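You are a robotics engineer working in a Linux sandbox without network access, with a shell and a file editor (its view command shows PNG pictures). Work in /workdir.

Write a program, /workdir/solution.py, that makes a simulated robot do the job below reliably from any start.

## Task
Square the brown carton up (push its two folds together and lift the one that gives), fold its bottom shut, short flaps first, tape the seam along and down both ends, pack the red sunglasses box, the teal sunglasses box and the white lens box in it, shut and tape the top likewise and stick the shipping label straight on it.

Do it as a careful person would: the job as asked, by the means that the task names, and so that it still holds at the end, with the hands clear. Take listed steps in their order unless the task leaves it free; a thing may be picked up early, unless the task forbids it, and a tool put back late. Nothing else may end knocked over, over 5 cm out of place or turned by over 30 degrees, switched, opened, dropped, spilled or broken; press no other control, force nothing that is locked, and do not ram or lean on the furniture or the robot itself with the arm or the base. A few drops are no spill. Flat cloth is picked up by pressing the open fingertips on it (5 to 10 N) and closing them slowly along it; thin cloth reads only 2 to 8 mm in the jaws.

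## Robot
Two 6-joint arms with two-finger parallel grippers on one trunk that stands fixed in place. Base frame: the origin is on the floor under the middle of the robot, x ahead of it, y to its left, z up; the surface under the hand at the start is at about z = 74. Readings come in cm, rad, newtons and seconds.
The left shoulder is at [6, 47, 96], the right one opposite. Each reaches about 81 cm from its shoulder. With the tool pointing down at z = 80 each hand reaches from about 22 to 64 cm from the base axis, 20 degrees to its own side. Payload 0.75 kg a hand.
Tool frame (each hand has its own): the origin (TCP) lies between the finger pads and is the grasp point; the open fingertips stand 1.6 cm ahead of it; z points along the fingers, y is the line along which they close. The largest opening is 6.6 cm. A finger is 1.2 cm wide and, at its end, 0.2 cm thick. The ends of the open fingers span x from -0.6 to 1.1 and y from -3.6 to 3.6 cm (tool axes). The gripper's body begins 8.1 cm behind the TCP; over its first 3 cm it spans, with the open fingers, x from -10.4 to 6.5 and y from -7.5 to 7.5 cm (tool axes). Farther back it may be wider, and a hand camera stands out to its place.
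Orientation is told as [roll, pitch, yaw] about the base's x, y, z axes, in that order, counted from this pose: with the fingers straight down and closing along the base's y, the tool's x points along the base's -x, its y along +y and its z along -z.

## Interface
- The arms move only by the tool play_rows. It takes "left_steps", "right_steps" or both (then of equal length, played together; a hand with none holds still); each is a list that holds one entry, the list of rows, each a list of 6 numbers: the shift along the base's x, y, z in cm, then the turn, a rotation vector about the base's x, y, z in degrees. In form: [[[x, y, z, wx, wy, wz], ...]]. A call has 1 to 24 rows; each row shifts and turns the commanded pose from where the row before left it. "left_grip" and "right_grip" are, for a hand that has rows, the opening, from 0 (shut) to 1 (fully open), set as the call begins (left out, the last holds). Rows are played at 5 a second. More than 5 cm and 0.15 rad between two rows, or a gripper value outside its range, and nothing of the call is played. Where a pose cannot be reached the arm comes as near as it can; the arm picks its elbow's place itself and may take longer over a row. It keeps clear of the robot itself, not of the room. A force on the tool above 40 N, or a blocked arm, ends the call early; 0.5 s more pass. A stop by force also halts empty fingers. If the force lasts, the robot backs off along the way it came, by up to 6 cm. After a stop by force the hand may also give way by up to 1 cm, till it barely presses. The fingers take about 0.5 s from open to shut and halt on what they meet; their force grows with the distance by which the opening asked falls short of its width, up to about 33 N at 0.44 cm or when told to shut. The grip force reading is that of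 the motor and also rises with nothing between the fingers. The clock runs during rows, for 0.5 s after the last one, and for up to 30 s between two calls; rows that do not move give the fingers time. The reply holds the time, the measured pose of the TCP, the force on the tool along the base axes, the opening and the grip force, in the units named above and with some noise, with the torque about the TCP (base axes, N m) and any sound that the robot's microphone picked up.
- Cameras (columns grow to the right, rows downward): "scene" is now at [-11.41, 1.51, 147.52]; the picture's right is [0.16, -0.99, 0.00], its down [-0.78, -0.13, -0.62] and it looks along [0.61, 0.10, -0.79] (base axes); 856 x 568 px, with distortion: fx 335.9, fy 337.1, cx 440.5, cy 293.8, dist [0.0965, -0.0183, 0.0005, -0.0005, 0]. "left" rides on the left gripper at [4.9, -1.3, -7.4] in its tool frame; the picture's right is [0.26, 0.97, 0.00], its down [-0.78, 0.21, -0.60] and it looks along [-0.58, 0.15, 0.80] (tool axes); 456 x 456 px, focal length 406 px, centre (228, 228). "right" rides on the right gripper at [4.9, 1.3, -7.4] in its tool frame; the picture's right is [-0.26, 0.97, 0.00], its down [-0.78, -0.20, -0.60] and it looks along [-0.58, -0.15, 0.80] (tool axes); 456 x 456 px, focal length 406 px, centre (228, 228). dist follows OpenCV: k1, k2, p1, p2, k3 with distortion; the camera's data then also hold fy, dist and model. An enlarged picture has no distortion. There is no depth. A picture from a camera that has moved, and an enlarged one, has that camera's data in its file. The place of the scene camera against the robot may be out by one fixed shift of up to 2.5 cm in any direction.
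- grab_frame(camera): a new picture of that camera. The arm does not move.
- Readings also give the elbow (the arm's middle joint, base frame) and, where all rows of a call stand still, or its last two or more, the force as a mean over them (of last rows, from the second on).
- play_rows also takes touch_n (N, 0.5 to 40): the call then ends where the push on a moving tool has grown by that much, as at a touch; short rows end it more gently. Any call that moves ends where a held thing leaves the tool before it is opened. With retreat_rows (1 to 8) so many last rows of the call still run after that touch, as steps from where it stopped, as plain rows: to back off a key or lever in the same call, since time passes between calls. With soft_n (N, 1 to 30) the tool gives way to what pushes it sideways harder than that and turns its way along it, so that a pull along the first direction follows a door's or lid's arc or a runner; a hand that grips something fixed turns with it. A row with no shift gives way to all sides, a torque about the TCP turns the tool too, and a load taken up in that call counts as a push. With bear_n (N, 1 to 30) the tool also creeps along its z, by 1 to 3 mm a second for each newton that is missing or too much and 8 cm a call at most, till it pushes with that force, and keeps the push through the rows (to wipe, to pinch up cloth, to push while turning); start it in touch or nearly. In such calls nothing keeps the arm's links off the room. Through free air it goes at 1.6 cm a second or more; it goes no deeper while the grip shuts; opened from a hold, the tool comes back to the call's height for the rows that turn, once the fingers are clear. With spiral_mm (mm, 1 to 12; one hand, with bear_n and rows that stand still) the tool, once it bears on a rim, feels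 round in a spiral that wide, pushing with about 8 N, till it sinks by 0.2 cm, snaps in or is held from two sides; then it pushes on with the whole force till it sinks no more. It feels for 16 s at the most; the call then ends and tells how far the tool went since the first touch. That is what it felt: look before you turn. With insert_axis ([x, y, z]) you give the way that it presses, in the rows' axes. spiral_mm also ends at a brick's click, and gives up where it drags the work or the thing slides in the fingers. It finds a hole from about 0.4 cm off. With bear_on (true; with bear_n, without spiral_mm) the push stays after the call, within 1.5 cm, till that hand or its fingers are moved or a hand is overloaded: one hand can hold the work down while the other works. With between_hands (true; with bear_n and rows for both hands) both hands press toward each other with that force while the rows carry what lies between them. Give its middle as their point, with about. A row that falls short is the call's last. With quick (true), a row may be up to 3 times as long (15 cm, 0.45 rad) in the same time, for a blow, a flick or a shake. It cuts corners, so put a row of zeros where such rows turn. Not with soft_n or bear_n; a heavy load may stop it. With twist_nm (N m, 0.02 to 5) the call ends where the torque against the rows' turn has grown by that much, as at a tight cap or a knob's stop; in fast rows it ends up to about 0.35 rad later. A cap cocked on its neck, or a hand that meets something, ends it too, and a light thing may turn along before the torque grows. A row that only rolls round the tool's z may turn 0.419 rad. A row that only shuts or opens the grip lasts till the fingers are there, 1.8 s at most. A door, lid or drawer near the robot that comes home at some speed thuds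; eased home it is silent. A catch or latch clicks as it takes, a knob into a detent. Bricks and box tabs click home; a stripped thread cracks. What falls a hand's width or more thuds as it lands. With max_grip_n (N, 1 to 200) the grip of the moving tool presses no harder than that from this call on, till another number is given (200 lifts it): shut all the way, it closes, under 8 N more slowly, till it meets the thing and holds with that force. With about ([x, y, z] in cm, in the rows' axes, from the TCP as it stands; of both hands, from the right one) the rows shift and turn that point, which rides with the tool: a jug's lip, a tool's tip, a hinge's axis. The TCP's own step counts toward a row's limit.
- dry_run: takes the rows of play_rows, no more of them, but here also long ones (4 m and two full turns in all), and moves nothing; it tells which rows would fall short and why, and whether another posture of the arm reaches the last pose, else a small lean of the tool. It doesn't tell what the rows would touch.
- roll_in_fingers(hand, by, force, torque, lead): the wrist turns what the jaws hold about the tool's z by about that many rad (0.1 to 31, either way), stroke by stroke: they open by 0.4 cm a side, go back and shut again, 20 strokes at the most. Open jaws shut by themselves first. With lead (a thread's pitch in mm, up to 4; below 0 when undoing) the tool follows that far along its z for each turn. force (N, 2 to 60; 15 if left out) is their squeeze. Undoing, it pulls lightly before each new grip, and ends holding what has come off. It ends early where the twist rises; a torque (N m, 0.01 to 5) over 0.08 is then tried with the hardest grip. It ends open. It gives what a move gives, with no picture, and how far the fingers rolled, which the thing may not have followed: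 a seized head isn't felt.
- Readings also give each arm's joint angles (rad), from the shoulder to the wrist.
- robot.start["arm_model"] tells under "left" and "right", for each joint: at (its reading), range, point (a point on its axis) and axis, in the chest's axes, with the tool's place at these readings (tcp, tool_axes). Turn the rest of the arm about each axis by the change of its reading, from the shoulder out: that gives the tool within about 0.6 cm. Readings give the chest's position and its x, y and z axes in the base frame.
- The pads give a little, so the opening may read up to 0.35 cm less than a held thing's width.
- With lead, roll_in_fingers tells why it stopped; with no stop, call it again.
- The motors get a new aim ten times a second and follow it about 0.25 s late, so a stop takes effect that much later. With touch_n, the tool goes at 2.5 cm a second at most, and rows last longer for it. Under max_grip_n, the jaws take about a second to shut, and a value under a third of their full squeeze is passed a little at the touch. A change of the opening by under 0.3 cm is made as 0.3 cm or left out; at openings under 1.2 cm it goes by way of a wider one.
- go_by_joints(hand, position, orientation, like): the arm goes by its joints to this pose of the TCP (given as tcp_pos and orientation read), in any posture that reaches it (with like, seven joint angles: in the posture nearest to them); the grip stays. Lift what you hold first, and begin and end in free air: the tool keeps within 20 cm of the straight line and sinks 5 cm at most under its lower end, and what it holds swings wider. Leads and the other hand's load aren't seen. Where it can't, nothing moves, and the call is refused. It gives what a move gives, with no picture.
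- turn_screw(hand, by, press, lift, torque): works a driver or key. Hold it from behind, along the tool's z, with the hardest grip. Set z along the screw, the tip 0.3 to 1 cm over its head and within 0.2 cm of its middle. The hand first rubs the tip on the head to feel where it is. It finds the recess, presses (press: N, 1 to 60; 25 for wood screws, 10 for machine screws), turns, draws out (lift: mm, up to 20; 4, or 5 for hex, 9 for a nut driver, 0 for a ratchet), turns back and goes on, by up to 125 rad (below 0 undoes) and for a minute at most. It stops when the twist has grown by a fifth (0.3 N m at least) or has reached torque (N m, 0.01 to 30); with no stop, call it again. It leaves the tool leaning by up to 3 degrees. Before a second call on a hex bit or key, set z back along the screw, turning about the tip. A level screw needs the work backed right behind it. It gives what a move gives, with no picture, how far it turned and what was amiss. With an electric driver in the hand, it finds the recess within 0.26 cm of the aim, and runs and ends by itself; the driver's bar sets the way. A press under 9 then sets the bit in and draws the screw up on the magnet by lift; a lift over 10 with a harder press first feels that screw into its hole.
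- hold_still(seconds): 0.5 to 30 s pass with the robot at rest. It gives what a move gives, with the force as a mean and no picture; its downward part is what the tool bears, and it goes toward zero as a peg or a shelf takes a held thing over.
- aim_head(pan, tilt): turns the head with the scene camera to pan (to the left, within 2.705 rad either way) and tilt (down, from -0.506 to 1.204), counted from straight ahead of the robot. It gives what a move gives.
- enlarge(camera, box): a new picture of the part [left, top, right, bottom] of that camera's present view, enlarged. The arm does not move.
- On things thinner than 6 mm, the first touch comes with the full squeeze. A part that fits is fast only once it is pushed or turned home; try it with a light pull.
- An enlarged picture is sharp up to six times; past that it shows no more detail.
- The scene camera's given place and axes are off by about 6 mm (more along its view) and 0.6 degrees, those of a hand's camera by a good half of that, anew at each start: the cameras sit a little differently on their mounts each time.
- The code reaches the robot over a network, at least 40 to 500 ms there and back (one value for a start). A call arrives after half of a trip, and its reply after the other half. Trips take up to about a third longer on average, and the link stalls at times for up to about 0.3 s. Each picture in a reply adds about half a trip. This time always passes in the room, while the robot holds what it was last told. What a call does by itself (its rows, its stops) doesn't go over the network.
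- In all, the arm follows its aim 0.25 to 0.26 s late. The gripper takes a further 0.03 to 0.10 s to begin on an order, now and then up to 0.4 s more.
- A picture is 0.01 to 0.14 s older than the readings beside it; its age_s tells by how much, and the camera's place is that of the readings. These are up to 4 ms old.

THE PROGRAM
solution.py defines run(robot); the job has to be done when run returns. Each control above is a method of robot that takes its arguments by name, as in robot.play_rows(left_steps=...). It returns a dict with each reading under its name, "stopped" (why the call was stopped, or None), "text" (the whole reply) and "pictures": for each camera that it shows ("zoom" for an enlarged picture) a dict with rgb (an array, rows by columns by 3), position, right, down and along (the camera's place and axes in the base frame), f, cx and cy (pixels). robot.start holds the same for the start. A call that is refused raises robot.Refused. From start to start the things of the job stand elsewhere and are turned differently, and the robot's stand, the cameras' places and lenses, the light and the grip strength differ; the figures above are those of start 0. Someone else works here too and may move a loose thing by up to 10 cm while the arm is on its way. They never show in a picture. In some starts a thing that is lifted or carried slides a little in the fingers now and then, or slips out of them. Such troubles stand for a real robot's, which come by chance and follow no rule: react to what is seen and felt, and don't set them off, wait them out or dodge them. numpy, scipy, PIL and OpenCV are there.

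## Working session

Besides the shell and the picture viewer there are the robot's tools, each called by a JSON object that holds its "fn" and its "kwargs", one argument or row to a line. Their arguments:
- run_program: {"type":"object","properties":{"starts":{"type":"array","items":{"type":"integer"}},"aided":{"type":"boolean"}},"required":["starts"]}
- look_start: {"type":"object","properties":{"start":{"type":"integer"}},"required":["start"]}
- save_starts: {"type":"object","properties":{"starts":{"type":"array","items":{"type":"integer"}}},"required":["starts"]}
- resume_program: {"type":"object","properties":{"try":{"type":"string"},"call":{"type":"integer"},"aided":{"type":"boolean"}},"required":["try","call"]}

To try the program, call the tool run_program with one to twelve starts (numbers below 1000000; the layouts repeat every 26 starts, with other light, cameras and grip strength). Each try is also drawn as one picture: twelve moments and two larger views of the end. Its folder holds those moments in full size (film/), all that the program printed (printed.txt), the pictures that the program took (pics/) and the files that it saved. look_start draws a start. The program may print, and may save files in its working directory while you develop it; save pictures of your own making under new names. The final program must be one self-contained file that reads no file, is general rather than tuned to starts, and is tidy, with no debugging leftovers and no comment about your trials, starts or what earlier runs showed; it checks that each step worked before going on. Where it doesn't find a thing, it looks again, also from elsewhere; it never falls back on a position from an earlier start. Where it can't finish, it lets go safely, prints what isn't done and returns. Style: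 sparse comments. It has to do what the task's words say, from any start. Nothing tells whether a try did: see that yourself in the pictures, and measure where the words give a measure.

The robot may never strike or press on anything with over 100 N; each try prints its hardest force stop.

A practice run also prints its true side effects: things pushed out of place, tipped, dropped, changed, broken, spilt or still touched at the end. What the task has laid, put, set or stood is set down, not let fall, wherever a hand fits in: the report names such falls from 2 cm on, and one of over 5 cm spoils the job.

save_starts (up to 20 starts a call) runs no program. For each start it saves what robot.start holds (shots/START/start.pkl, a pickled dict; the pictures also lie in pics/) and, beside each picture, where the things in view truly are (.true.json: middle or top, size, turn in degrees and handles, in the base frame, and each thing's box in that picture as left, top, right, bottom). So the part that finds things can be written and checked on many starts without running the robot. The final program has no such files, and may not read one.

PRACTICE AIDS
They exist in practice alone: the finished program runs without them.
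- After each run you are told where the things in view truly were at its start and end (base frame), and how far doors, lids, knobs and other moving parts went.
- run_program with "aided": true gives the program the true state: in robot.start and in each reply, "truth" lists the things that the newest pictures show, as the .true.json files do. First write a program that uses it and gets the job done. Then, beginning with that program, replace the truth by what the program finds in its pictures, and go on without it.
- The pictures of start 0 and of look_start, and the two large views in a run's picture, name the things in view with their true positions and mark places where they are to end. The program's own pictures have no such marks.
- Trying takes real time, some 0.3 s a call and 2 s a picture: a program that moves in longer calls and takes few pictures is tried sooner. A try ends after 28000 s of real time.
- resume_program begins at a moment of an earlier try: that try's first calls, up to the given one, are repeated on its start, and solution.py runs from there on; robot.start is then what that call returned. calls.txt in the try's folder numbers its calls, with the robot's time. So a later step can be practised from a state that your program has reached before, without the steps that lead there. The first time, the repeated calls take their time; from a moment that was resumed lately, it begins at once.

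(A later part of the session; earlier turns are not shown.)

{"fn": "run_program", "kwargs": {
  "starts": [132,133,134,135,136,137,138,139,140,141,142,143]
}}

```text
start 132: the program ran to its end; ended at 2719 s after 1130 calls; force stops 0; side effects: none; picture: runs/126_start132/film.png
truly, at the start (base frame, cm): red sunglasses box middle [45.2, 10.1, 76.1], turned 15.0 degrees; brown carton inside top [47.2, -18.4, 82.8], turned -101.0 degrees; teal sunglasses box middle [38.7, 22.8, 76.1], turned 147.0 degrees; white lens box middle [49.7, -1.1, 76.0], turned 169.0 degrees; shipping label middle [64.7, 10.0, 81.5], turned -74.0 degrees; brown carton back bottom flap middle [39.2, -34.2, 75.2], turned to 0.0 degrees (shut 90.0, open 0.0); brown carton front bottom flap middle [42.4, -17.5, 74.2], turned to 0.0 degrees (shut 90.0, open 0.0); brown carton back wall middle [48.4, -35.9, 75.2], turned to 178.0 degrees (shut 90.0, open 0.0); brown carton right bottom flap middle [38.9, -37.7, 74.5], turned to -0.0 degrees (shut 90.0, open 0.0); brown carton left bottom flap middle [43.4, -14.1, 74.9], turned to 0.0 degrees (shut 90.0, open 0.0); brown carton left wall middle [52.2, -15.8, 74.9], turned to 2.0 degrees (shut 90.0, open 0.0); brown carton back top flap middle [57.6, -37.7, 75.2], turned to 0.0 degrees (shut 90.0, open 0.0); brown carton front top flap middle [60.8, -21.0, 74.2], turned to 0.0 degrees (shut 90.0, open 0.0); brown carton left top flap middle [61.1, -17.5, 74.9], turned to 0.0 degrees (shut 90.0, open 0.0); red tape gun middle [47.7, -55.5, 76.9], turned 5.0 degrees; label feeder middle [67.2, 10.7, 77.7], turned -74.0 degrees
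truly, at the end (base frame, cm): brown carton middle [42.2, -8.5, 79.2], turned -38.0 degrees; shipping label middle [34.0, -18.2, 84.5], turned -128.0 degrees; red tape gun middle [48.1, -55.2, 76.9], turned 9.0 degrees; brown carton back top flap middle [34.0, -18.7, 84.3], turned to 90.1 degrees (shut 90.0, open 0.0); brown carton back wall middle [31.4, -22.2, 79.2], turned to 89.4 degrees (shut 90.0, open 0.0); brown carton right top flap middle [43.0, -20.1, 83.9], turned to 89.9 degrees (shut 90.0, open 0.0)
truly, parts that move: brown carton back bottom flap turns from 90 (shut) to 0 (open) degrees: 0 at the start, -8.2 to 90.3 on the way, 90 at the end; brown carton front bottom flap turns from 90 (shut) to 0 (open) degrees: 0 at the start, 0 to 90.3 on the way, 90 at the end; brown carton back wall turns from 90 (shut) to 0 (open) degrees: 178 at the start, 48.3 to 178 on the way, 89.4 at the end; brown carton right bottom flap turns from 90 (shut) to 0 (open) degrees: -0 at the start, -6.3 to 131.6 on the way, 89.7 at the end; brown carton left bottom flap turns from 90 (shut) to 0 (open) degrees: 0 at the start, -14.4 to 127.7 on the way, 89.7 at the end; brown carton left wall turns from 90 (shut) to 0 (open) degrees: 2 at the start, 2 to 131.7 on the way, 90.6 at the end; brown carton back top flap turns from 90 (shut) to 0 (open) degrees: 0 at the start, -3 to 90.3 on the way, 90.1 at the end; brown carton front top flap turns from 90 (shut) to 0 (open) degrees: 0 at the start, -6 to 90.3 on the way, 90.2 at the end
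The carton is packed, taped and labelled.

start 133: the program ran to its end; ended at 2421 s after 1125 calls; force stops 0; side effects: none; picture: runs/126_start133/film.png
truly, at the start (base frame, cm): brown carton middle [36.1, -19.7, 74.2], turned -96.0 degrees; red sunglasses box middle [41.6, 1.4, 76.1], turned -11.0 degrees; brown carton inside top [31.7, -19.2, 82.8], turned -96.0 degrees; teal sunglasses box middle [32.8, 22.2, 76.1], turned 84.0 degrees; white lens box middle [60.5, -5.2, 76.0], turned 81.0 degrees; shipping label middle [50.1, 18.3, 81.5], turned -101.0 degrees; brown carton left wall middle [36.5, -16.2, 74.9], turned to 2.0 degrees (shut 90.0, open 0.0); brown carton left top flap middle [45.4, -17.2, 74.9], turned to 0.0 degrees (shut 90.0, open 0.0); brown carton front top flap middle [45.4, -20.7, 74.2], turned to 0.0 degrees (shut 90.0, open 0.0); brown carton left bottom flap middle [27.6, -15.2, 74.9], turned to 0.0 degrees (shut 90.0, open 0.0); brown carton front bottom flap middle [26.8, -18.6, 74.2], turned to 0.0 degrees (shut 90.0, open 0.0); brown carton back wall middle [34.2, -36.6, 75.2], turned to 178.0 degrees (shut 90.0, open 0.0); label feeder middle [52.7, 17.8, 77.7], turned -101.0 degrees; brown carton back top flap middle [43.6, -37.6, 75.2], turned to 0.0 degrees (shut 90.0, open 0.0); brown carton back bottom flap middle [24.9, -35.5, 75.2], turned to 0.0 degrees (shut 90.0, open 0.0); carton leaflet middle [76.3, -23.7, 87.3], turned -88.0 degrees
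truly, at the end (base frame, cm): brown carton middle [43.2, -6.0, 79.2], turned -41.0 degrees; shipping label middle [33.6, -15.2, 84.5], turned -130.0 degrees; red tape gun middle [48.3, -54.2, 76.9], turned 1.0 degrees; brown carton back top flap middle [34.7, -15.9, 84.3], turned to 90.2 degrees (shut 90.0, open 0.0); brown carton back wall middle [31.9, -19.2, 79.2], turned to 90.5 degrees (shut 90.0, open 0.0); brown carton right top flap middle [43.5, -17.8, 83.9], turned to 89.9 degrees (shut 90.0, open 0.0)
truly, parts that move: brown carton left wall turns from 90 (shut) to 0 (open) degrees: 2 at the start, 2 to 129.5 on the way, 89.5 at the end; brown carton left top flap turns from 90 (shut) to 0 (open) degrees: 0 at the start, -4.1 to 124.6 on the way, 89.9 at the end; brown carton front top flap turns from 90 (shut) to 0 (open) degrees: 0 at the start, -3.5 to 90.3 on the way, 90.2 at the end; brown carton left bottom flap turns from 90 (shut) to 0 (open) degrees: 0 at the start, -13.3 to 126.8 on the way, 89.7 at the end; brown carton front bottom flap turns from 90 (shut) to 0 (open) degrees: 0 at the start, -1.5 to 90.3 on the way, 90 at the end; brown carton back wall turns from 90 (shut) to 0 (open) degrees: 178 at the start, 50.5 to 178 on the way, 90.5 at the end; brown carton back top flap turns from 90 (shut) to 0 (open) degrees: 0 at the start, -5.5 to 90.3 on the way, 90.2 at the end; brown carton back bottom flap turns from 90 (shut) to 0 (open) degrees: 0 at the start, -24.8 to 90.3 on the way, 90 at the end
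fill: the red box isn't where it was
tape: the tape gun isn't where it was
The carton is packed, taped and labelled.

start 134: the program ran to its end; ended at 2148 s after 1113 calls; force stops 0; side effects: none; picture: runs/126_start134/film.png
truly, at the start (base frame, cm): red sunglasses box middle [37.1, 0.4, 76.1], turned -27.0 degrees; brown carton inside top [36.0, -23.1, 82.8], turned -90.0 degrees; teal sunglasses box middle [41.9, 16.7, 76.1], turned -28.0 degrees; white lens box middle [53.2, -1.4, 76.0], turned 95.0 degrees; shipping label middle [57.3, 12.8, 81.5], turned -73.0 degrees; brown carton left wall middle [40.5, -19.7, 74.9], turned to 2.0 degrees (shut 90.0, open 0.0); brown carton left bottom flap middle [31.5, -19.6, 74.9], turned to 0.0 degrees (shut 90.0, open 0.0); brown carton front bottom flap middle [31.1, -23.1, 74.2], turned to 0.0 degrees (shut 90.0, open 0.0); brown carton left top flap middle [49.5, -19.7, 74.9], turned to 0.0 degrees (shut 90.0, open 0.0); brown carton front top flap middle [49.9, -23.2, 74.2], turned to 0.0 degrees (shut 90.0, open 0.0); brown carton back wall middle [40.4, -40.2, 75.2], turned to 178.0 degrees (shut 90.0, open 0.0); brown carton back bottom flap middle [31.0, -40.1, 75.2], turned to 0.0 degrees (shut 90.0, open 0.0); brown carton back top flap middle [49.8, -40.2, 75.2], turned to 0.0 degrees (shut 90.0, open 0.0); label feeder middle [59.8, 13.5, 77.7], turned -73.0 degrees; carton leaflet middle [75.2, -19.5, 87.3], turned -91.0 degrees; red tape gun middle [48.3, -63.4, 76.9], turned 20.0 degrees
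truly, at the end (base frame, cm): brown carton middle [43.0, -7.4, 79.2], turned -38.0 degrees; shipping label middle [34.8, -17.2, 84.5], turned -126.0 degrees; red tape gun middle [48.8, -63.3, 76.9], turned 15.0 degrees; brown carton back top flap middle [35.1, -17.8, 84.3], turned to 90.2 degrees (shut 90.0, open 0.0); brown carton back wall middle [32.5, -21.2, 79.2], turned to 90.6 degrees (shut 90.0, open 0.0); brown carton right top flap middle [43.9, -19.2, 83.9], turned to 89.9 degrees (shut 90.0, open 0.0)
truly, parts that move: brown carton left wall turns from 90 (shut) to 0 (open) degrees: 2 at the start, 2 to 126.7 on the way, 89.4 at the end; brown carton left bottom flap turns from 90 (shut) to 0 (open) degrees: 0 at the start, -14.2 to 126.9 on the way, 89.7 at the end; brown carton front bottom flap turns from 90 (shut) to 0 (open) degrees: 0 at the start, -9.5 to 90.3 on the way, 90 at the end; brown carton left top flap turns from 90 (shut) to 0 (open) degrees: 0 at the start, -7.7 to 124.6 on the way, 89.9 at the end; brown carton front top flap turns from 90 (shut) to 0 (open) degrees: 0 at the start, -5.8 to 90.3 on the way, 90.2 at the end; brown carton back wall turns from 90 (shut) to 0 (open) degrees: 178 at the start, 53.3 to 178 on the way, 90.6 at the end; brown carton back bottom flap turns from 90 (shut) to 0 (open) degrees: 0 at the start, -13.5 to 90.3 on the way, 90 at the end; brown carton back top flap turns from 90 (shut) to 0 (open) degrees: 0 at the start, -0.6 to 90.3 on the way, 90.2 at the end
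fill: the red box isn't where it was
The carton is packed, taped and labelled.

start 135: the program ran to its end; ended at 2365 s after 1215 calls; force stops 0; side effects: none; picture: runs/126_start135/film.png
truly, at the start (base frame, cm): brown carton middle [49.9, -6.0, 74.2], turned -90.0 degrees; red sunglasses box middle [38.6, 12.4, 76.1], turned -156.0 degrees; brown carton inside top [45.4, -6.0, 82.8], turned -90.0 degrees; teal sunglasses box middle [40.8, 28.2, 76.1], turned 39.0 degrees; white lens box middle [66.0, 11.1, 76.0], turned -141.0 degrees; shipping label middle [65.9, 24.0, 81.5], turned -90.0 degrees; brown carton front bottom flap middle [40.5, -6.0, 74.2], turned to 0.0 degrees (shut 90.0, open 0.0); brown carton left bottom flap middle [40.9, -2.5, 74.9], turned to 0.0 degrees (shut 90.0, open 0.0); brown carton back bottom flap middle [40.5, -23.0, 75.2], turned to 0.0 degrees (shut 90.0, open 0.0); brown carton left wall middle [49.9, -2.5, 74.9], turned to 2.0 degrees (shut 90.0, open 0.0); brown carton right bottom flap middle [40.9, -26.5, 74.5], turned to -0.0 degrees (shut 90.0, open 0.0); brown carton back wall middle [49.9, -23.0, 75.2], turned to 178.0 degrees (shut 90.0, open 0.0); label feeder middle [68.5, 24.0, 77.7], turned -90.0 degrees; brown carton left top flap middle [58.9, -2.5, 74.9], turned to 0.0 degrees (shut 90.0, open 0.0); brown carton front top flap middle [59.3, -6.0, 74.2], turned to 0.0 degrees (shut 90.0, open 0.0); brown carton back top flap middle [59.3, -23.0, 75.2], turned to 0.0 degrees (shut 90.0, open 0.0)
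truly, at the end (base frame, cm): brown carton middle [45.9, -8.4, 79.2], turned -41.0 degrees; shipping label middle [37.4, -17.1, 84.5], turned -130.0 degrees; brown carton back top flap middle [37.5, -18.4, 84.3], turned to 90.1 degrees (shut 90.0, open 0.0); brown carton back wall middle [34.7, -21.7, 79.2], turned to 90.4 degrees (shut 90.0, open 0.0); red tape gun middle [53.0, -45.9, 76.9], turned 19.0 degrees; brown carton right top flap middle [46.3, -20.2, 83.9], turned to 89.9 degrees (shut 90.0, open 0.0)
truly, parts that move: brown carton front bottom flap turns from 90 (shut) to 0 (open) degrees: 0 at the start, -1.5 to 90.3 on the way, 90 at the end; brown carton left bottom flap turns from 90 (shut) to 0 (open) degrees: 0 at the start, -13.5 to 128.3 on the way, 89.7 at the end; brown carton back bottom flap turns from 90 (shut) to 0 (open) degrees: 0 at the start, -8.6 to 90.3 on the way, 90 at the end; brown carton left wall turns from 90 (shut) to 0 (open) degrees: 2 at the start, 2 to 129.9 on the way, 89.6 at the end; brown carton right bottom flap turns from 90 (shut) to 0 (open) degrees: -0 at the start, -3.2 to 132.3 on the way, 89.7 at the end; brown carton back wall turns from 90 (shut) to 0 (open) degrees: 178 at the start, 50.1 to 178 on the way, 90.4 at the end; brown carton left top flap turns from 90 (shut) to 0 (open) degrees: 0 at the start, -1.5 to 124.5 on the way, 89.9 at the end; brown carton front top flap turns from 90 (shut) to 0 (open) degrees: 0 at the start, -5.7 to 90.3 on the way, 90.2 at the end
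The carton is packed, taped and labelled.

start 136: the program ran to its end; ended at 2733 s after 1220 calls; force stops 0; side effects: none; picture: runs/126_start136/film.png
truly, at the start (base frame, cm): red sunglasses box middle [35.3, 15.3, 76.1], turned -17.0 degrees; brown carton inside top [29.2, -7.0, 82.8], turned -94.0 degrees; teal sunglasses box middle [34.1, 31.2, 76.1], turned 171.0 degrees; white lens box middle [56.8, 9.3, 76.0], turned 125.0 degrees; shipping label middle [56.7, 26.7, 81.5], turned -102.0 degrees; label feeder middle [59.2, 26.2, 77.7], turned -102.0 degrees; brown carton left bottom flap middle [25.0, -3.2, 74.9], turned to 0.0 degrees (shut 90.0, open 0.0); brown carton left wall middle [33.9, -3.8, 74.9], turned to 2.0 degrees (shut 90.0, open 0.0); brown carton front bottom flap middle [24.3, -6.7, 74.2], turned to 0.0 degrees (shut 90.0, open 0.0); brown carton left top flap middle [42.9, -4.4, 74.9], turned to 0.0 degrees (shut 90.0, open 0.0); brown carton front top flap middle [43.0, -8.0, 74.2], turned to 0.0 degrees (shut 90.0, open 0.0); brown carton back bottom flap middle [23.2, -23.6, 75.2], turned to 0.0 degrees (shut 90.0, open 0.0); brown carton back wall middle [32.5, -24.3, 75.2], turned to 178.0 degrees (shut 90.0, open 0.0); brown carton back top flap middle [41.9, -24.9, 75.2], turned to 0.0 degrees (shut 90.0, open 0.0)
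truly, at the end (base frame, cm): brown carton middle [43.3, -8.1, 79.2], turned -40.0 degrees; shipping label middle [35.2, -17.2, 84.5], turned -130.0 degrees; brown carton back top flap middle [35.0, -18.2, 84.3], turned to 90.1 degrees (shut 90.0, open 0.0); brown carton back wall middle [32.2, -21.5, 79.2], turned to 90.6 degrees (shut 90.0, open 0.0); red tape gun middle [52.6, -45.1, 76.9], turned -9.0 degrees; brown carton right top flap middle [43.7, -19.9, 83.9], turned to 89.9 degrees (shut 90.0, open 0.0)
truly, parts that move: brown carton left bottom flap turns from 90 (shut) to 0 (open) degrees: 0 at the start, -13.8 to 126.7 on the way, 89.7 at the end; brown carton left wall turns from 90 (shut) to 0 (open) degrees: 2 at the start, 2 to 132.3 on the way, 89.4 at the end; brown carton front bottom flap turns from 90 (shut) to 0 (open) degrees: 0 at the start, -0.4 to 90.3 on the way, 90 at the end; brown carton left top flap turns from 90 (shut) to 0 (open) degrees: 0 at the start, -3.1 to 124.6 on the way, 89.9 at the end; brown carton front top flap turns from 90 (shut) to 0 (open) degrees: 0 at the start, -5 to 90.3 on the way, 90.2 at the end; brown carton back bottom flap turns from 90 (shut) to 0 (open) degrees: 0 at the start, -11.8 to 90.3 on the way, 90 at the end; brown carton back wall turns from 90 (shut) to 0 (open) degrees: 178 at the start, 47.7 to 178 on the way, 90.6 at the end; brown carton back top flap turns from 90 (shut) to 0 (open) degrees: 0 at the start, -3 to 90.3 on the way, 90.1 at the end
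The carton is packed, taped and labelled.

start 137: the program ran to its end; ended at 2102 s after 1075 calls; force stops 0; side effects: none; picture: runs/126_start137/film.png
truly, at the start (base frame, cm): brown carton middle [45.2, -9.2, 74.2], turned -114.0 degrees; red sunglasses box middle [37.7, 12.0, 76.1], turned -19.0 degrees; brown carton inside top [41.2, -7.4, 82.8], turned -114.0 degrees; teal sunglasses box middle [42.5, 31.5, 76.1], turned -176.0 degrees; white lens box middle [57.3, 9.9, 76.0], turned -144.0 degrees; shipping label middle [60.6, 25.6, 81.5], turned -78.0 degrees; brown carton front bottom flap middle [36.6, -5.4, 74.2], turned to 0.0 degrees (shut 90.0, open 0.0); brown carton left bottom flap middle [38.4, -2.4, 74.9], turned to 0.0 degrees (shut 90.0, open 0.0); brown carton back bottom flap middle [29.8, -21.0, 75.2], turned to 0.0 degrees (shut 90.0, open 0.0); brown carton left wall middle [46.7, -6.0, 74.9], turned to 2.0 degrees (shut 90.0, open 0.0); brown carton back wall middle [38.4, -24.8, 75.2], turned to 178.0 degrees (shut 90.0, open 0.0); label feeder middle [63.1, 26.2, 77.7], turned -78.0 degrees; brown carton left top flap middle [54.9, -9.7, 74.9], turned to 0.0 degrees (shut 90.0, open 0.0); brown carton front top flap middle [53.8, -13.0, 74.2], turned to 0.0 degrees (shut 90.0, open 0.0); brown carton back top flap middle [46.9, -28.6, 75.2], turned to 0.0 degrees (shut 90.0, open 0.0)
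truly, at the end (base frame, cm): brown carton middle [42.2, -7.9, 79.2], turned -38.0 degrees; shipping label middle [34.3, -17.4, 84.5], turned -126.0 degrees; red tape gun middle [48.2, -46.7, 76.9], turned 17.0 degrees; brown carton back top flap middle [34.2, -18.2, 84.3], turned to 90.2 degrees (shut 90.0, open 0.0); brown carton back wall middle [31.6, -21.6, 79.2], turned to 90.2 degrees (shut 90.0, open 0.0); brown carton right top flap middle [43.1, -19.6, 83.9], turned to 89.9 degrees (shut 90.0, open 0.0)
truly, parts that move: brown carton front bottom flap turns from 90 (shut) to 0 (open) degrees: 0 at the start, -1.5 to 90.3 on the way, 90 at the end; brown carton left bottom flap turns from 90 (shut) to 0 (open) degrees: 0 at the start, -13.9 to 128.3 on the way, 89.7 at the end; brown carton back bottom flap turns from 90 (shut) to 0 (open) degrees: 0 at the start, -18.7 to 90.3 on the way, 90 at the end; brown carton left wall turns from 90 (shut) to 0 (open) degrees: 2 at the start, 2 to 130.3 on the way, 89.8 at the end; brown carton back wall turns from 90 (shut) to 0 (open) degrees: 178 at the start, 49.8 to 178 on the way, 90.2 at the end; brown carton left top flap turns from 90 (shut) to 0 (open) degrees: 0 at the start, -3.9 to 124.4 on the way, 89.9 at the end; brown carton front top flap turns from 90 (shut) to 0 (open) degrees: 0 at the start, -5.6 to 90.3 on the way, 90.2 at the end; brown carton back top flap turns from 90 (shut) to 0 (open) degrees: 0 at the start, -5.4 to 90.3 on the way, 90.2 at the end
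The carton is packed, taped and labelled.

start 138: the program ran to its end; ended at 2334 s after 1082 calls; force stops 0; side effects: none; picture: runs/126_start138/film.png
truly, at the start (base frame, cm): brown carton middle [34.6, -18.1, 74.2], turned -81.0 degrees; red sunglasses box middle [54.0, 15.4, 76.1], turned 93.0 degrees; brown carton inside top [30.2, -18.8, 82.8], turned -81.0 degrees; teal sunglasses box middle [35.2, 6.8, 76.1], turned -70.0 degrees; white lens box middle [50.8, 1.2, 76.0], turned -177.0 degrees; shipping label middle [63.0, 13.2, 81.5], turned -93.0 degrees; brown carton left wall middle [34.0, -14.6, 74.9], turned to 2.0 degrees (shut 90.0, open 0.0); brown carton left bottom flap middle [25.1, -16.0, 74.9], turned to 0.0 degrees (shut 90.0, open 0.0); brown carton front bottom flap middle [25.3, -19.6, 74.2], turned to 0.0 degrees (shut 90.0, open 0.0); brown carton left top flap middle [42.9, -13.1, 74.9], turned to 0.0 degrees (shut 90.0, open 0.0); brown carton front top flap middle [43.8, -16.5, 74.2], turned to 0.0 degrees (shut 90.0, open 0.0); brown carton back wall middle [37.3, -34.8, 75.2], turned to 178.0 degrees (shut 90.0, open 0.0); brown carton back bottom flap middle [28.1, -36.3, 75.2], turned to 0.0 degrees (shut 90.0, open 0.0); brown carton back top flap middle [46.6, -33.3, 75.2], turned to 0.0 degrees (shut 90.0, open 0.0); label feeder middle [65.6, 13.1, 77.7], turned -93.0 degrees
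truly, at the end (base frame, cm): brown carton middle [43.4, -7.1, 79.2], turned -37.0 degrees; shipping label middle [35.0, -17.4, 84.5], turned -131.0 degrees; red tape gun middle [46.5, -62.9, 76.9], turned 15.0 degrees; brown carton back wall middle [32.9, -21.0, 79.2], turned to 90.5 degrees (shut 90.0, open 0.0); brown carton back top flap middle [35.5, -17.6, 84.3], turned to 90.2 degrees (shut 90.0, open 0.0); brown carton right top flap middle [44.4, -18.9, 83.9], turned to 89.9 degrees (shut 90.0, open 0.0)
truly, parts that move: brown carton left wall turns from 90 (shut) to 0 (open) degrees: 2 at the start, 2 to 127.7 on the way, 89.5 at the end; brown carton left bottom flap turns from 90 (shut) to 0 (open) degrees: 0 at the start, -14.7 to 127 on the way, 89.7 at the end; brown carton front bottom flap turns from 90 (shut) to 0 (open) degrees: 0 at the start, -3 to 90.3 on the way, 90 at the end; brown carton left top flap turns from 90 (shut) to 0 (open) degrees: 0 at the start, -0.2 to 124.6 on the way, 89.9 at the end; brown carton front top flap turns from 90 (shut) to 0 (open) degrees: 0 at the start, -5.9 to 90.3 on the way, 90.2 at the end; brown carton back wall turns from 90 (shut) to 0 (open) degrees: 178 at the start, 52.3 to 178 on the way, 90.5 at the end; brown carton back bottom flap turns from 90 (shut) to 0 (open) degrees: 0 at the start, -30.3 to 90.3 on the way, 90 at the end; brown carton back top flap turns from 90 (shut) to 0 (open) degrees: 0 at the start, -1.2 to 90.3 on the way, 90.2 at the end
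The carton is packed, taped and labelled.

start 139: the program ran to its end; ended at 2968 s after 1303 calls; force stops 0; side effects: none; picture: runs/126_start139/film.png
truly, at the start (base frame, cm): red sunglasses box middle [34.0, 13.1, 76.1], turned 162.0 degrees; brown carton inside top [28.3, -13.4, 82.8], turned -91.0 degrees; teal sunglasses box middle [34.0, 27.5, 76.1], turned -138.0 degrees; white lens box middle [53.1, 3.5, 76.0], turned 58.0 degrees; shipping label middle [59.8, 19.1, 81.5], turned -89.0 degrees; brown carton left bottom flap middle [23.8, -9.8, 74.9], turned to 0.0 degrees (shut 90.0, open 0.0); brown carton left wall middle [32.8, -9.9, 74.9], turned to 2.0 degrees (shut 90.0, open 0.0); brown carton front bottom flap middle [23.4, -13.3, 74.2], turned to 0.0 degrees (shut 90.0, open 0.0); brown carton left top flap middle [41.8, -10.0, 74.9], turned to 0.0 degrees (shut 90.0, open 0.0); brown carton front top flap middle [42.2, -13.5, 74.2], turned to 0.0 degrees (shut 90.0, open 0.0); brown carton back bottom flap middle [23.2, -30.3, 75.2], turned to 0.0 degrees (shut 90.0, open 0.0); brown carton back wall middle [32.6, -30.4, 75.2], turned to 178.0 degrees (shut 90.0, open 0.0); label feeder middle [62.4, 19.2, 77.7], turned -89.0 degrees; brown carton back top flap middle [42.0, -30.5, 75.2], turned to 0.0 degrees (shut 90.0, open 0.0)
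truly, at the end (base frame, cm): brown carton middle [43.3, -8.3, 79.2], turned -40.0 degrees; shipping label middle [34.8, -17.5, 84.5], turned -130.0 degrees; red tape gun middle [49.3, -49.0, 76.9], turned 13.0 degrees; brown carton back top flap middle [35.0, -18.4, 84.3], turned to 90.1 degrees (shut 90.0, open 0.0); brown carton back wall middle [32.2, -21.7, 79.2], turned to 90.6 degrees (shut 90.0, open 0.0); brown carton right top flap middle [43.8, -20.1, 83.9], turned to 89.9 degrees (shut 90.0, open 0.0)
truly, parts that move: brown carton left bottom flap turns from 90 (shut) to 0 (open) degrees: 0 at the start, -14.3 to 126.9 on the way, 89.7 at the end; brown carton left wall turns from 90 (shut) to 0 (open) degrees: 2 at the start, 2 to 130.8 on the way, 89.4 at the end; brown carton front bottom flap turns from 90 (shut) to 0 (open) degrees: 0 at the start, 0 to 90.3 on the way, 90 at the end; brown carton left top flap turns from 90 (shut) to 0 (open) degrees: 0 at the start, -2.9 to 124.6 on the way, 89.9 at the end; brown carton front top flap turns from 90 (shut) to 0 (open) degrees: 0 at the start, -4.8 to 90.3 on the way, 90.2 at the end; brown carton back bottom flap turns from 90 (shut) to 0 (open) degrees: 0 at the start, -14.9 to 90.3 on the way, 90 at the end; brown carton back wall turns from 90 (shut) to 0 (open) degrees: 178 at the start, 49.2 to 178 on the way, 90.6 at the end; brown carton back top flap turns from 90 (shut) to 0 (open) degrees: 0 at the start, -1.7 to 90.3 on the way, 90.1 at the end
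fill: the red box isn't where it was
fill: stopped in row 4 (left hand): the held thing left the tool; the commanded pose is now the measured one
fill: stopped in row 4 (left hand): the held thing left the tool; the commanded pose is now the measured one
fill: stopped in row 4 (left hand): the held thing left the tool; the commanded pose is now the measured one
The carton is packed, taped and labelled.

start 140: the program ran to its end; ended at 2446 s after 1288 calls; force stops 0; side effects: none; picture: runs/126_start140/film.png
truly, at the start (base frame, cm): brown carton middle [41.5, -16.8, 74.2], turned -64.0 degrees; red sunglasses box middle [39.6, 10.4, 76.1], turned 24.0 degrees; brown carton inside top [37.5, -18.7, 82.8], turned -64.0 degrees; teal sunglasses box middle [40.3, 24.4, 76.1], turned 176.0 degrees; white lens box middle [60.5, 2.2, 76.0], turned 22.0 degrees; shipping label middle [62.9, 14.1, 81.5], turned -83.0 degrees; brown carton left bottom flap middle [31.9, -17.5, 74.9], turned to 0.0 degrees (shut 90.0, open 0.0); brown carton front bottom flap middle [33.1, -20.9, 74.2], turned to 0.0 degrees (shut 90.0, open 0.0); brown carton left wall middle [40.0, -13.6, 74.9], turned to 2.0 degrees (shut 90.0, open 0.0); brown carton left top flap middle [48.1, -9.7, 74.9], turned to 0.0 degrees (shut 90.0, open 0.0); brown carton front top flap middle [50.0, -12.7, 74.2], turned to 0.0 degrees (shut 90.0, open 0.0); label feeder middle [65.5, 14.4, 77.7], turned -83.0 degrees; brown carton back bottom flap middle [40.5, -36.2, 75.2], turned to 0.0 degrees (shut 90.0, open 0.0)
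truly, at the end (base frame, cm): brown carton middle [43.4, -6.8, 79.2], turned -40.0 degrees; shipping label middle [35.3, -16.2, 84.5], turned -129.0 degrees; red tape gun middle [49.5, -54.3, 76.9], turned 14.0 degrees; brown carton back wall middle [32.4, -20.2, 79.2], turned to 90.6 degrees (shut 90.0, open 0.0); brown carton back top flap middle [35.2, -16.9, 84.3], turned to 90.1 degrees (shut 90.0, open 0.0); brown carton right top flap middle [43.9, -18.6, 83.9], turned to 89.9 degrees (shut 90.0, open 0.0)
truly, parts that move: brown carton left bottom flap turns from 90 (shut) to 0 (open) degrees: 0 at the start, -14.2 to 127.6 on the way, 89.7 at the end; brown carton front bottom flap turns from 90 (shut) to 0 (open) degrees: 0 at the start, -2.5 to 90.3 on the way, 90 at the end; brown carton left wall turns from 90 (shut) to 0 (open) degrees: 2 at the start, 2 to 129 on the way, 89.4 at the end; brown carton left top flap turns from 90 (shut) to 0 (open) degrees: 0 at the start, -6.7 to 124.6 on the way, 89.9 at the end; brown carton front top flap turns from 90 (shut) to 0 (open) degrees: 0 at the start, -5.2 to 90.3 on the way, 90.2 at the end; brown carton back bottom flap turns from 90 (shut) to 0 (open) degrees: 0 at the start, -13 to 90.3 on the way, 90 at the end; brown carton back wall turns from 90 (shut) to 0 (open) degrees: 178 at the start, 51 to 178 on the way, 90.6 at the end; brown carton back top flap turns from 90 (shut) to 0 (open) degrees: 0 at the start, -3.3 to 90.3 on the way, 90.1 at the end
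The carton is packed, taped and labelled.

start 141: the program ran to its end; ended at 2541 s after 1267 calls; force stops 0; side effects: none; picture: runs/126_start141/film.png
truly, at the start (base frame, cm): brown carton middle [52.0, -16.3, 74.2], turned -96.0 degrees; red sunglasses box middle [36.3, 0.8, 76.1], turned 5.0 degrees; brown carton inside top [47.6, -15.8, 82.8], turned -96.0 degrees; teal sunglasses box middle [33.9, 21.5, 76.1], turned 29.0 degrees; white lens box middle [53.4, 3.0, 76.0], turned -3.0 degrees; shipping label middle [60.9, 14.0, 81.5], turned -90.0 degrees; brown carton front bottom flap middle [42.7, -15.3, 74.2], turned to 0.0 degrees (shut 90.0, open 0.0); brown carton left bottom flap middle [43.4, -11.9, 74.9], turned to 0.0 degrees (shut 90.0, open 0.0); brown carton back bottom flap middle [40.9, -32.2, 75.2], turned to 0.0 degrees (shut 90.0, open 0.0); brown carton left wall middle [52.4, -12.8, 74.9], turned to 2.0 degrees (shut 90.0, open 0.0); brown carton right bottom flap middle [40.9, -35.8, 74.5], turned to -0.0 degrees (shut 90.0, open 0.0); brown carton back wall middle [50.2, -33.2, 75.2], turned to 178.0 degrees (shut 90.0, open 0.0); brown carton left top flap middle [61.3, -13.8, 74.9], turned to 0.0 degrees (shut 90.0, open 0.0); brown carton front top flap middle [61.4, -17.3, 74.2], turned to 0.0 degrees (shut 90.0, open 0.0); brown carton back top flap middle [59.6, -34.2, 75.2], turned to 0.0 degrees (shut 90.0, open 0.0); label feeder middle [63.5, 14.0, 77.7], turned -90.0 degrees
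truly, at the end (base frame, cm): brown carton middle [42.1, -7.1, 79.2], turned -38.0 degrees; teal sunglasses box middle [31.2, -15.5, 76.8], turned -32.0 degrees; shipping label middle [35.1, -16.8, 84.5], turned -129.0 degrees; red tape gun middle [47.7, -57.0, 76.9], turned 10.0 degrees; brown carton back top flap middle [34.3, -17.6, 84.3], turned to 90.1 degrees (shut 90.0, open 0.0); brown carton back wall middle [31.6, -21.0, 79.2], turned to 90.6 degrees (shut 90.0, open 0.0); brown carton right top flap middle [43.1, -18.9, 83.9], turned to 89.9 degrees (shut 90.0, open 0.0)
truly, parts that move: brown carton front bottom flap turns from 90 (shut) to 0 (open) degrees: 0 at the start, -1.2 to 90.3 on the way, 90 at the end; brown carton left bottom flap turns from 90 (shut) to 0 (open) degrees: 0 at the start, -11.5 to 134.7 on the way, 89.7 at the end; brown carton back bottom flap turns from 90 (shut) to 0 (open) degrees: 0 at the start, -13.1 to 90.3 on the way, 90 at the end; brown carton left wall turns from 90 (shut) to 0 (open) degrees: 2 at the start, 2 to 129 on the way, 89.4 at the end; brown carton right bottom flap turns from 90 (shut) to 0 (open) degrees: -0 at the start, -10.5 to 133 on the way, 89.7 at the end; brown carton back wall turns from 90 (shut) to 0 (open) degrees: 178 at the start, 51 to 178 on the way, 90.6 at the end; brown carton left top flap turns from 90 (shut) to 0 (open) degrees: 0 at the start, -3.7 to 124.5 on the way, 89.9 at the end; brown carton front top flap turns from 90 (shut) to 0 (open) degrees: 0 at the start, -5.3 to 90.3 on the way, 90.2 at the end
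The carton is packed, taped and labelled.

start 142: the program ran to its end; ended at 2473 s after 1314 calls; force stops 0; side effects: none; picture: runs/126_start142/film.png
truly, at the start (base frame, cm): brown carton middle [42.9, -26.6, 74.2], turned -78.0 degrees; red sunglasses box middle [52.6, -5.2, 76.1], turned 14.0 degrees; brown carton inside top [38.6, -27.5, 82.8], turned -78.0 degrees; teal sunglasses box middle [33.4, 7.8, 76.1], turned -60.0 degrees; white lens box middle [45.9, 10.3, 76.0], turned 35.0 degrees; shipping label middle [62.6, 12.6, 81.5], turned -87.0 degrees; brown carton left wall middle [42.2, -23.2, 74.9], turned to 2.0 degrees (shut 90.0, open 0.0); brown carton back wall middle [46.5, -43.2, 75.2], turned to 178.0 degrees (shut 90.0, open 0.0); brown carton front bottom flap middle [33.8, -28.6, 74.2], turned to 0.0 degrees (shut 90.0, open 0.0); brown carton left bottom flap middle [33.4, -25.0, 74.9], turned to 0.0 degrees (shut 90.0, open 0.0); brown carton front top flap middle [52.1, -24.6, 74.2], turned to 0.0 degrees (shut 90.0, open 0.0); brown carton left top flap middle [51.0, -21.3, 74.9], turned to 0.0 degrees (shut 90.0, open 0.0); brown carton back bottom flap middle [37.3, -45.2, 75.2], turned to 0.0 degrees (shut 90.0, open 0.0); brown carton back top flap middle [55.7, -41.3, 75.2], turned to 0.0 degrees (shut 90.0, open 0.0); label feeder middle [65.2, 12.7, 77.7], turned -87.0 degrees; red tape gun middle [53.4, -61.3, 76.9], turned -13.0 degrees
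truly, at the end (base frame, cm): brown carton middle [43.5, -7.5, 79.2], turned -37.0 degrees; shipping label middle [35.1, -16.8, 84.5], turned -125.0 degrees; brown carton back top flap middle [35.7, -18.0, 84.3], turned to 90.2 degrees (shut 90.0, open 0.0); brown carton back wall middle [33.1, -21.5, 79.2], turned to 90.3 degrees (shut 90.0, open 0.0); red tape gun middle [54.6, -60.1, 76.9], turned -2.0 degrees; brown carton right top flap middle [44.6, -19.2, 83.9], turned to 89.9 degrees (shut 90.0, open 0.0)
truly, parts that move: brown carton left wall turns from 90 (shut) to 0 (open) degrees: 2 at the start, 2 to 128.5 on the way, 89.7 at the end; brown carton back wall turns from 90 (shut) to 0 (open) degrees: 178 at the start, 51.5 to 178 on the way, 90.3 at the end; brown carton front bottom flap turns from 90 (shut) to 0 (open) degrees: 0 at the start, -2.5 to 90.3 on the way, 90 at the end; brown carton left bottom flap turns from 90 (shut) to 0 (open) degrees: 0 at the start, -14.3 to 127.4 on the way, 89.7 at the end; brown carton front top flap turns from 90 (shut) to 0 (open) degrees: 0 at the start, -4.6 to 90.3 on the way, 90.2 at the end; brown carton left top flap turns from 90 (shut) to 0 (open) degrees: 0 at the start, -3.7 to 124.6 on the way, 89.9 at the end; brown carton back bottom flap turns from 90 (shut) to 0 (open) degrees: 0 at the start, -19.8 to 90.3 on the way, 90 at the end; brown carton back top flap turns from 90 (shut) to 0 (open) degrees: 0 at the start, -5 to 90.3 on the way, 90.2 at the end
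prepare: the white box isn't where it was
prepare: stopped in row 6 (left hand): the force on the tool changed by as much as was asked; the commanded pose now lies on the row's line, as far along as the tool got
The carton is packed, taped and labelled.

start 143: the program ran to its end; ended at 2312 s after 1156 calls; force stops 0; side effects: none; picture: runs/126_start143/film.png
truly, at the start (base frame, cm): brown carton middle [38.5, -19.9, 74.2], turned -85.0 degrees; red sunglasses box middle [39.8, -3.1, 76.1], turned 0.0 degrees; brown carton inside top [34.0, -20.3, 82.8], turned -85.0 degrees; teal sunglasses box middle [44.4, 14.4, 76.1], turned 98.0 degrees; white lens box middle [32.5, 6.3, 76.0], turned -103.0 degrees; shipping label middle [56.5, 7.5, 81.5], turned -54.0 degrees; brown carton left bottom flap middle [29.2, -17.2, 74.9], turned to 0.0 degrees (shut 90.0, open 0.0); brown carton left wall middle [38.2, -16.4, 74.9], turned to 2.0 degrees (shut 90.0, open 0.0); brown carton front bottom flap middle [29.1, -20.7, 74.2], turned to 0.0 degrees (shut 90.0, open 0.0); label feeder middle [58.6, 9.1, 77.7], turned -54.0 degrees; brown carton left top flap middle [47.1, -15.6, 74.9], turned to 0.0 degrees (shut 90.0, open 0.0); brown carton front top flap middle [47.8, -19.1, 74.2], turned to 0.0 degrees (shut 90.0, open 0.0); brown carton back bottom flap middle [30.6, -37.6, 75.2], turned to 0.0 degrees (shut 90.0, open 0.0); brown carton back wall middle [39.9, -36.8, 75.2], turned to 178.0 degrees (shut 90.0, open 0.0); brown carton back top flap middle [49.3, -36.0, 75.2], turned to 0.0 degrees (shut 90.0, open 0.0)
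truly, at the end (base frame, cm): brown carton middle [39.9, -11.3, 79.2], turned -30.0 degrees; shipping label middle [33.0, -21.9, 84.5], turned -120.0 degrees; red tape gun middle [40.3, -66.5, 76.9], turned -5.0 degrees; brown carton back top flap middle [33.4, -22.7, 84.3], turned to 90.0 degrees (shut 90.0, open 0.0); brown carton back wall middle [31.2, -26.4, 79.2], turned to 90.5 degrees (shut 90.0, open 0.0); brown carton right top flap middle [42.3, -22.9, 83.9], turned to 89.9 degrees (shut 90.0, open 0.0); brown carton right wall middle [46.0, -25.0, 79.2], turned to 89.5 degrees (shut 90.0, open 0.0); brown carton left top flap middle [28.8, -14.9, 83.9], turned to 89.9 degrees (shut 90.0, open 0.0)
truly, parts that move: brown carton left bottom flap turns from 90 (shut) to 0 (open) degrees: 0 at the start, -14.4 to 126.7 on the way, 89.7 at the end; brown carton left wall turns from 90 (shut) to 0 (open) degrees: 2 at the start, 2 to 132.2 on the way, 89.5 at the end; brown carton front bottom flap turns from 90 (shut) to 0 (open) degrees: 0 at the start, 0 to 90.3 on the way, 90 at the end; brown carton left top flap turns from 90 (shut) to 0 (open) degrees: 0 at the start, -2.9 to 124.6 on the way, 89.9 at the end; brown carton front top flap turns from 90 (shut) to 0 (open) degrees: 0 at the start, -3.4 to 90.3 on the way, 90.1 at the end; brown carton back bottom flap turns from 90 (shut) to 0 (open) degrees: 0 at the start, -24.2 to 90.3 on the way, 90 at the end; brown carton back wall turns from 90 (shut) to 0 (open) degrees: 178 at the start, 47.8 to 178 on the way, 90.5 at the end; brown carton back top flap turns from 90 (shut) to 0 (open) degrees: 0 at the start, -3.2 to 90.3 on the way, 90 at the end
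fill: the teal box isn't where it was
stick: the feeder came along with the label
The carton is packed, taped and labelled.
```

```bash
cd /workdir && cmp solution.py /tmp/solution_126.py && echo same && cat tmp/ver.py && cat tmp/ver2.py && for i in "1 132 133 134 135" "2 136 137 138 139" "3 140 141 142 143"; do set -- $i; python3 tmp/ver.py 126 tmp/v$1.png $2 $3 $4 $5; done
```

```text
same
import sys,glob,os,cv2,numpy as np
run=sys.argv[1]; rows=[]
for s in sys.argv[3:]:
    d='runs/%s_start%s/'%(run,s)
    P=sorted((int(os.path.basename(f).split('_')[0]),os.path.basename(f).split('_')[1][:-4],f) for f in glob.glob(d+'pics/*.png'))
    L=[p for p in P if p[1]=='left' and p[0]]; R=[p for p in P if p[1]=='right' and p[0]]; Z=[p for p in P if p[1]=='zoom']
    rb=[r for r in R if r[0]<L[0][0]][-1]; rt=R[-1]; li=[l for l in L if l[0]<rt[0]][-1]
    zb=[z for z in Z if z[0]<rb[0]][-1]; zt=[z for z in Z if z[0]<rt[0]][-1]
    ims=[]
    for p in (zb,rb,li,zt,rt,Z[-1]):
        im=cv2.imread(p[2]); h,w=im.shape[:2]; m=min(h,w); im=cv2.resize(im[(h-m)//2:(h+m)//2,(w-m)//2:(w+m)//2],(250,250),interpolation=cv2.INTER_AREA)
        cv2.putText(im,'%s:%d'%(s,p[0]),(3,14),0,0.45,(0,255,0),1); ims.append(im)
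    rows.append(np.hstack(ims))
cv2.imwrite(sys.argv[2],np.vstack(rows))
import sys,glob,os,cv2,numpy as np
run=sys.argv[1]; ims=[]
for s in sys.argv[3:]:
    F=sorted(glob.glob('runs/%s_start%s/film/*.png'%(run,s)))
    a,b=cv2.imread(F[1]),cv2.imread(F[-1]); h,w=a.shape[:2]
    m=((a.astype(int)+b)//2).astype(np.uint8)[int(.2*h):int(.74*h),int(.2*w):int(.98*w)]
    m=cv2.resize(m,(520,240),interpolation=cv2.INTER_AREA); cv2.putText(m,s,(3,14),0,0.5,(0,255,0),1); ims.append(m)
ims+=[0*ims[0]]*(-len(ims)%3)
cv2.imwrite(sys.argv[2],np.vstack([np.hstack(ims[i:i+3]) for i in range(0,len(ims),3)]))
```

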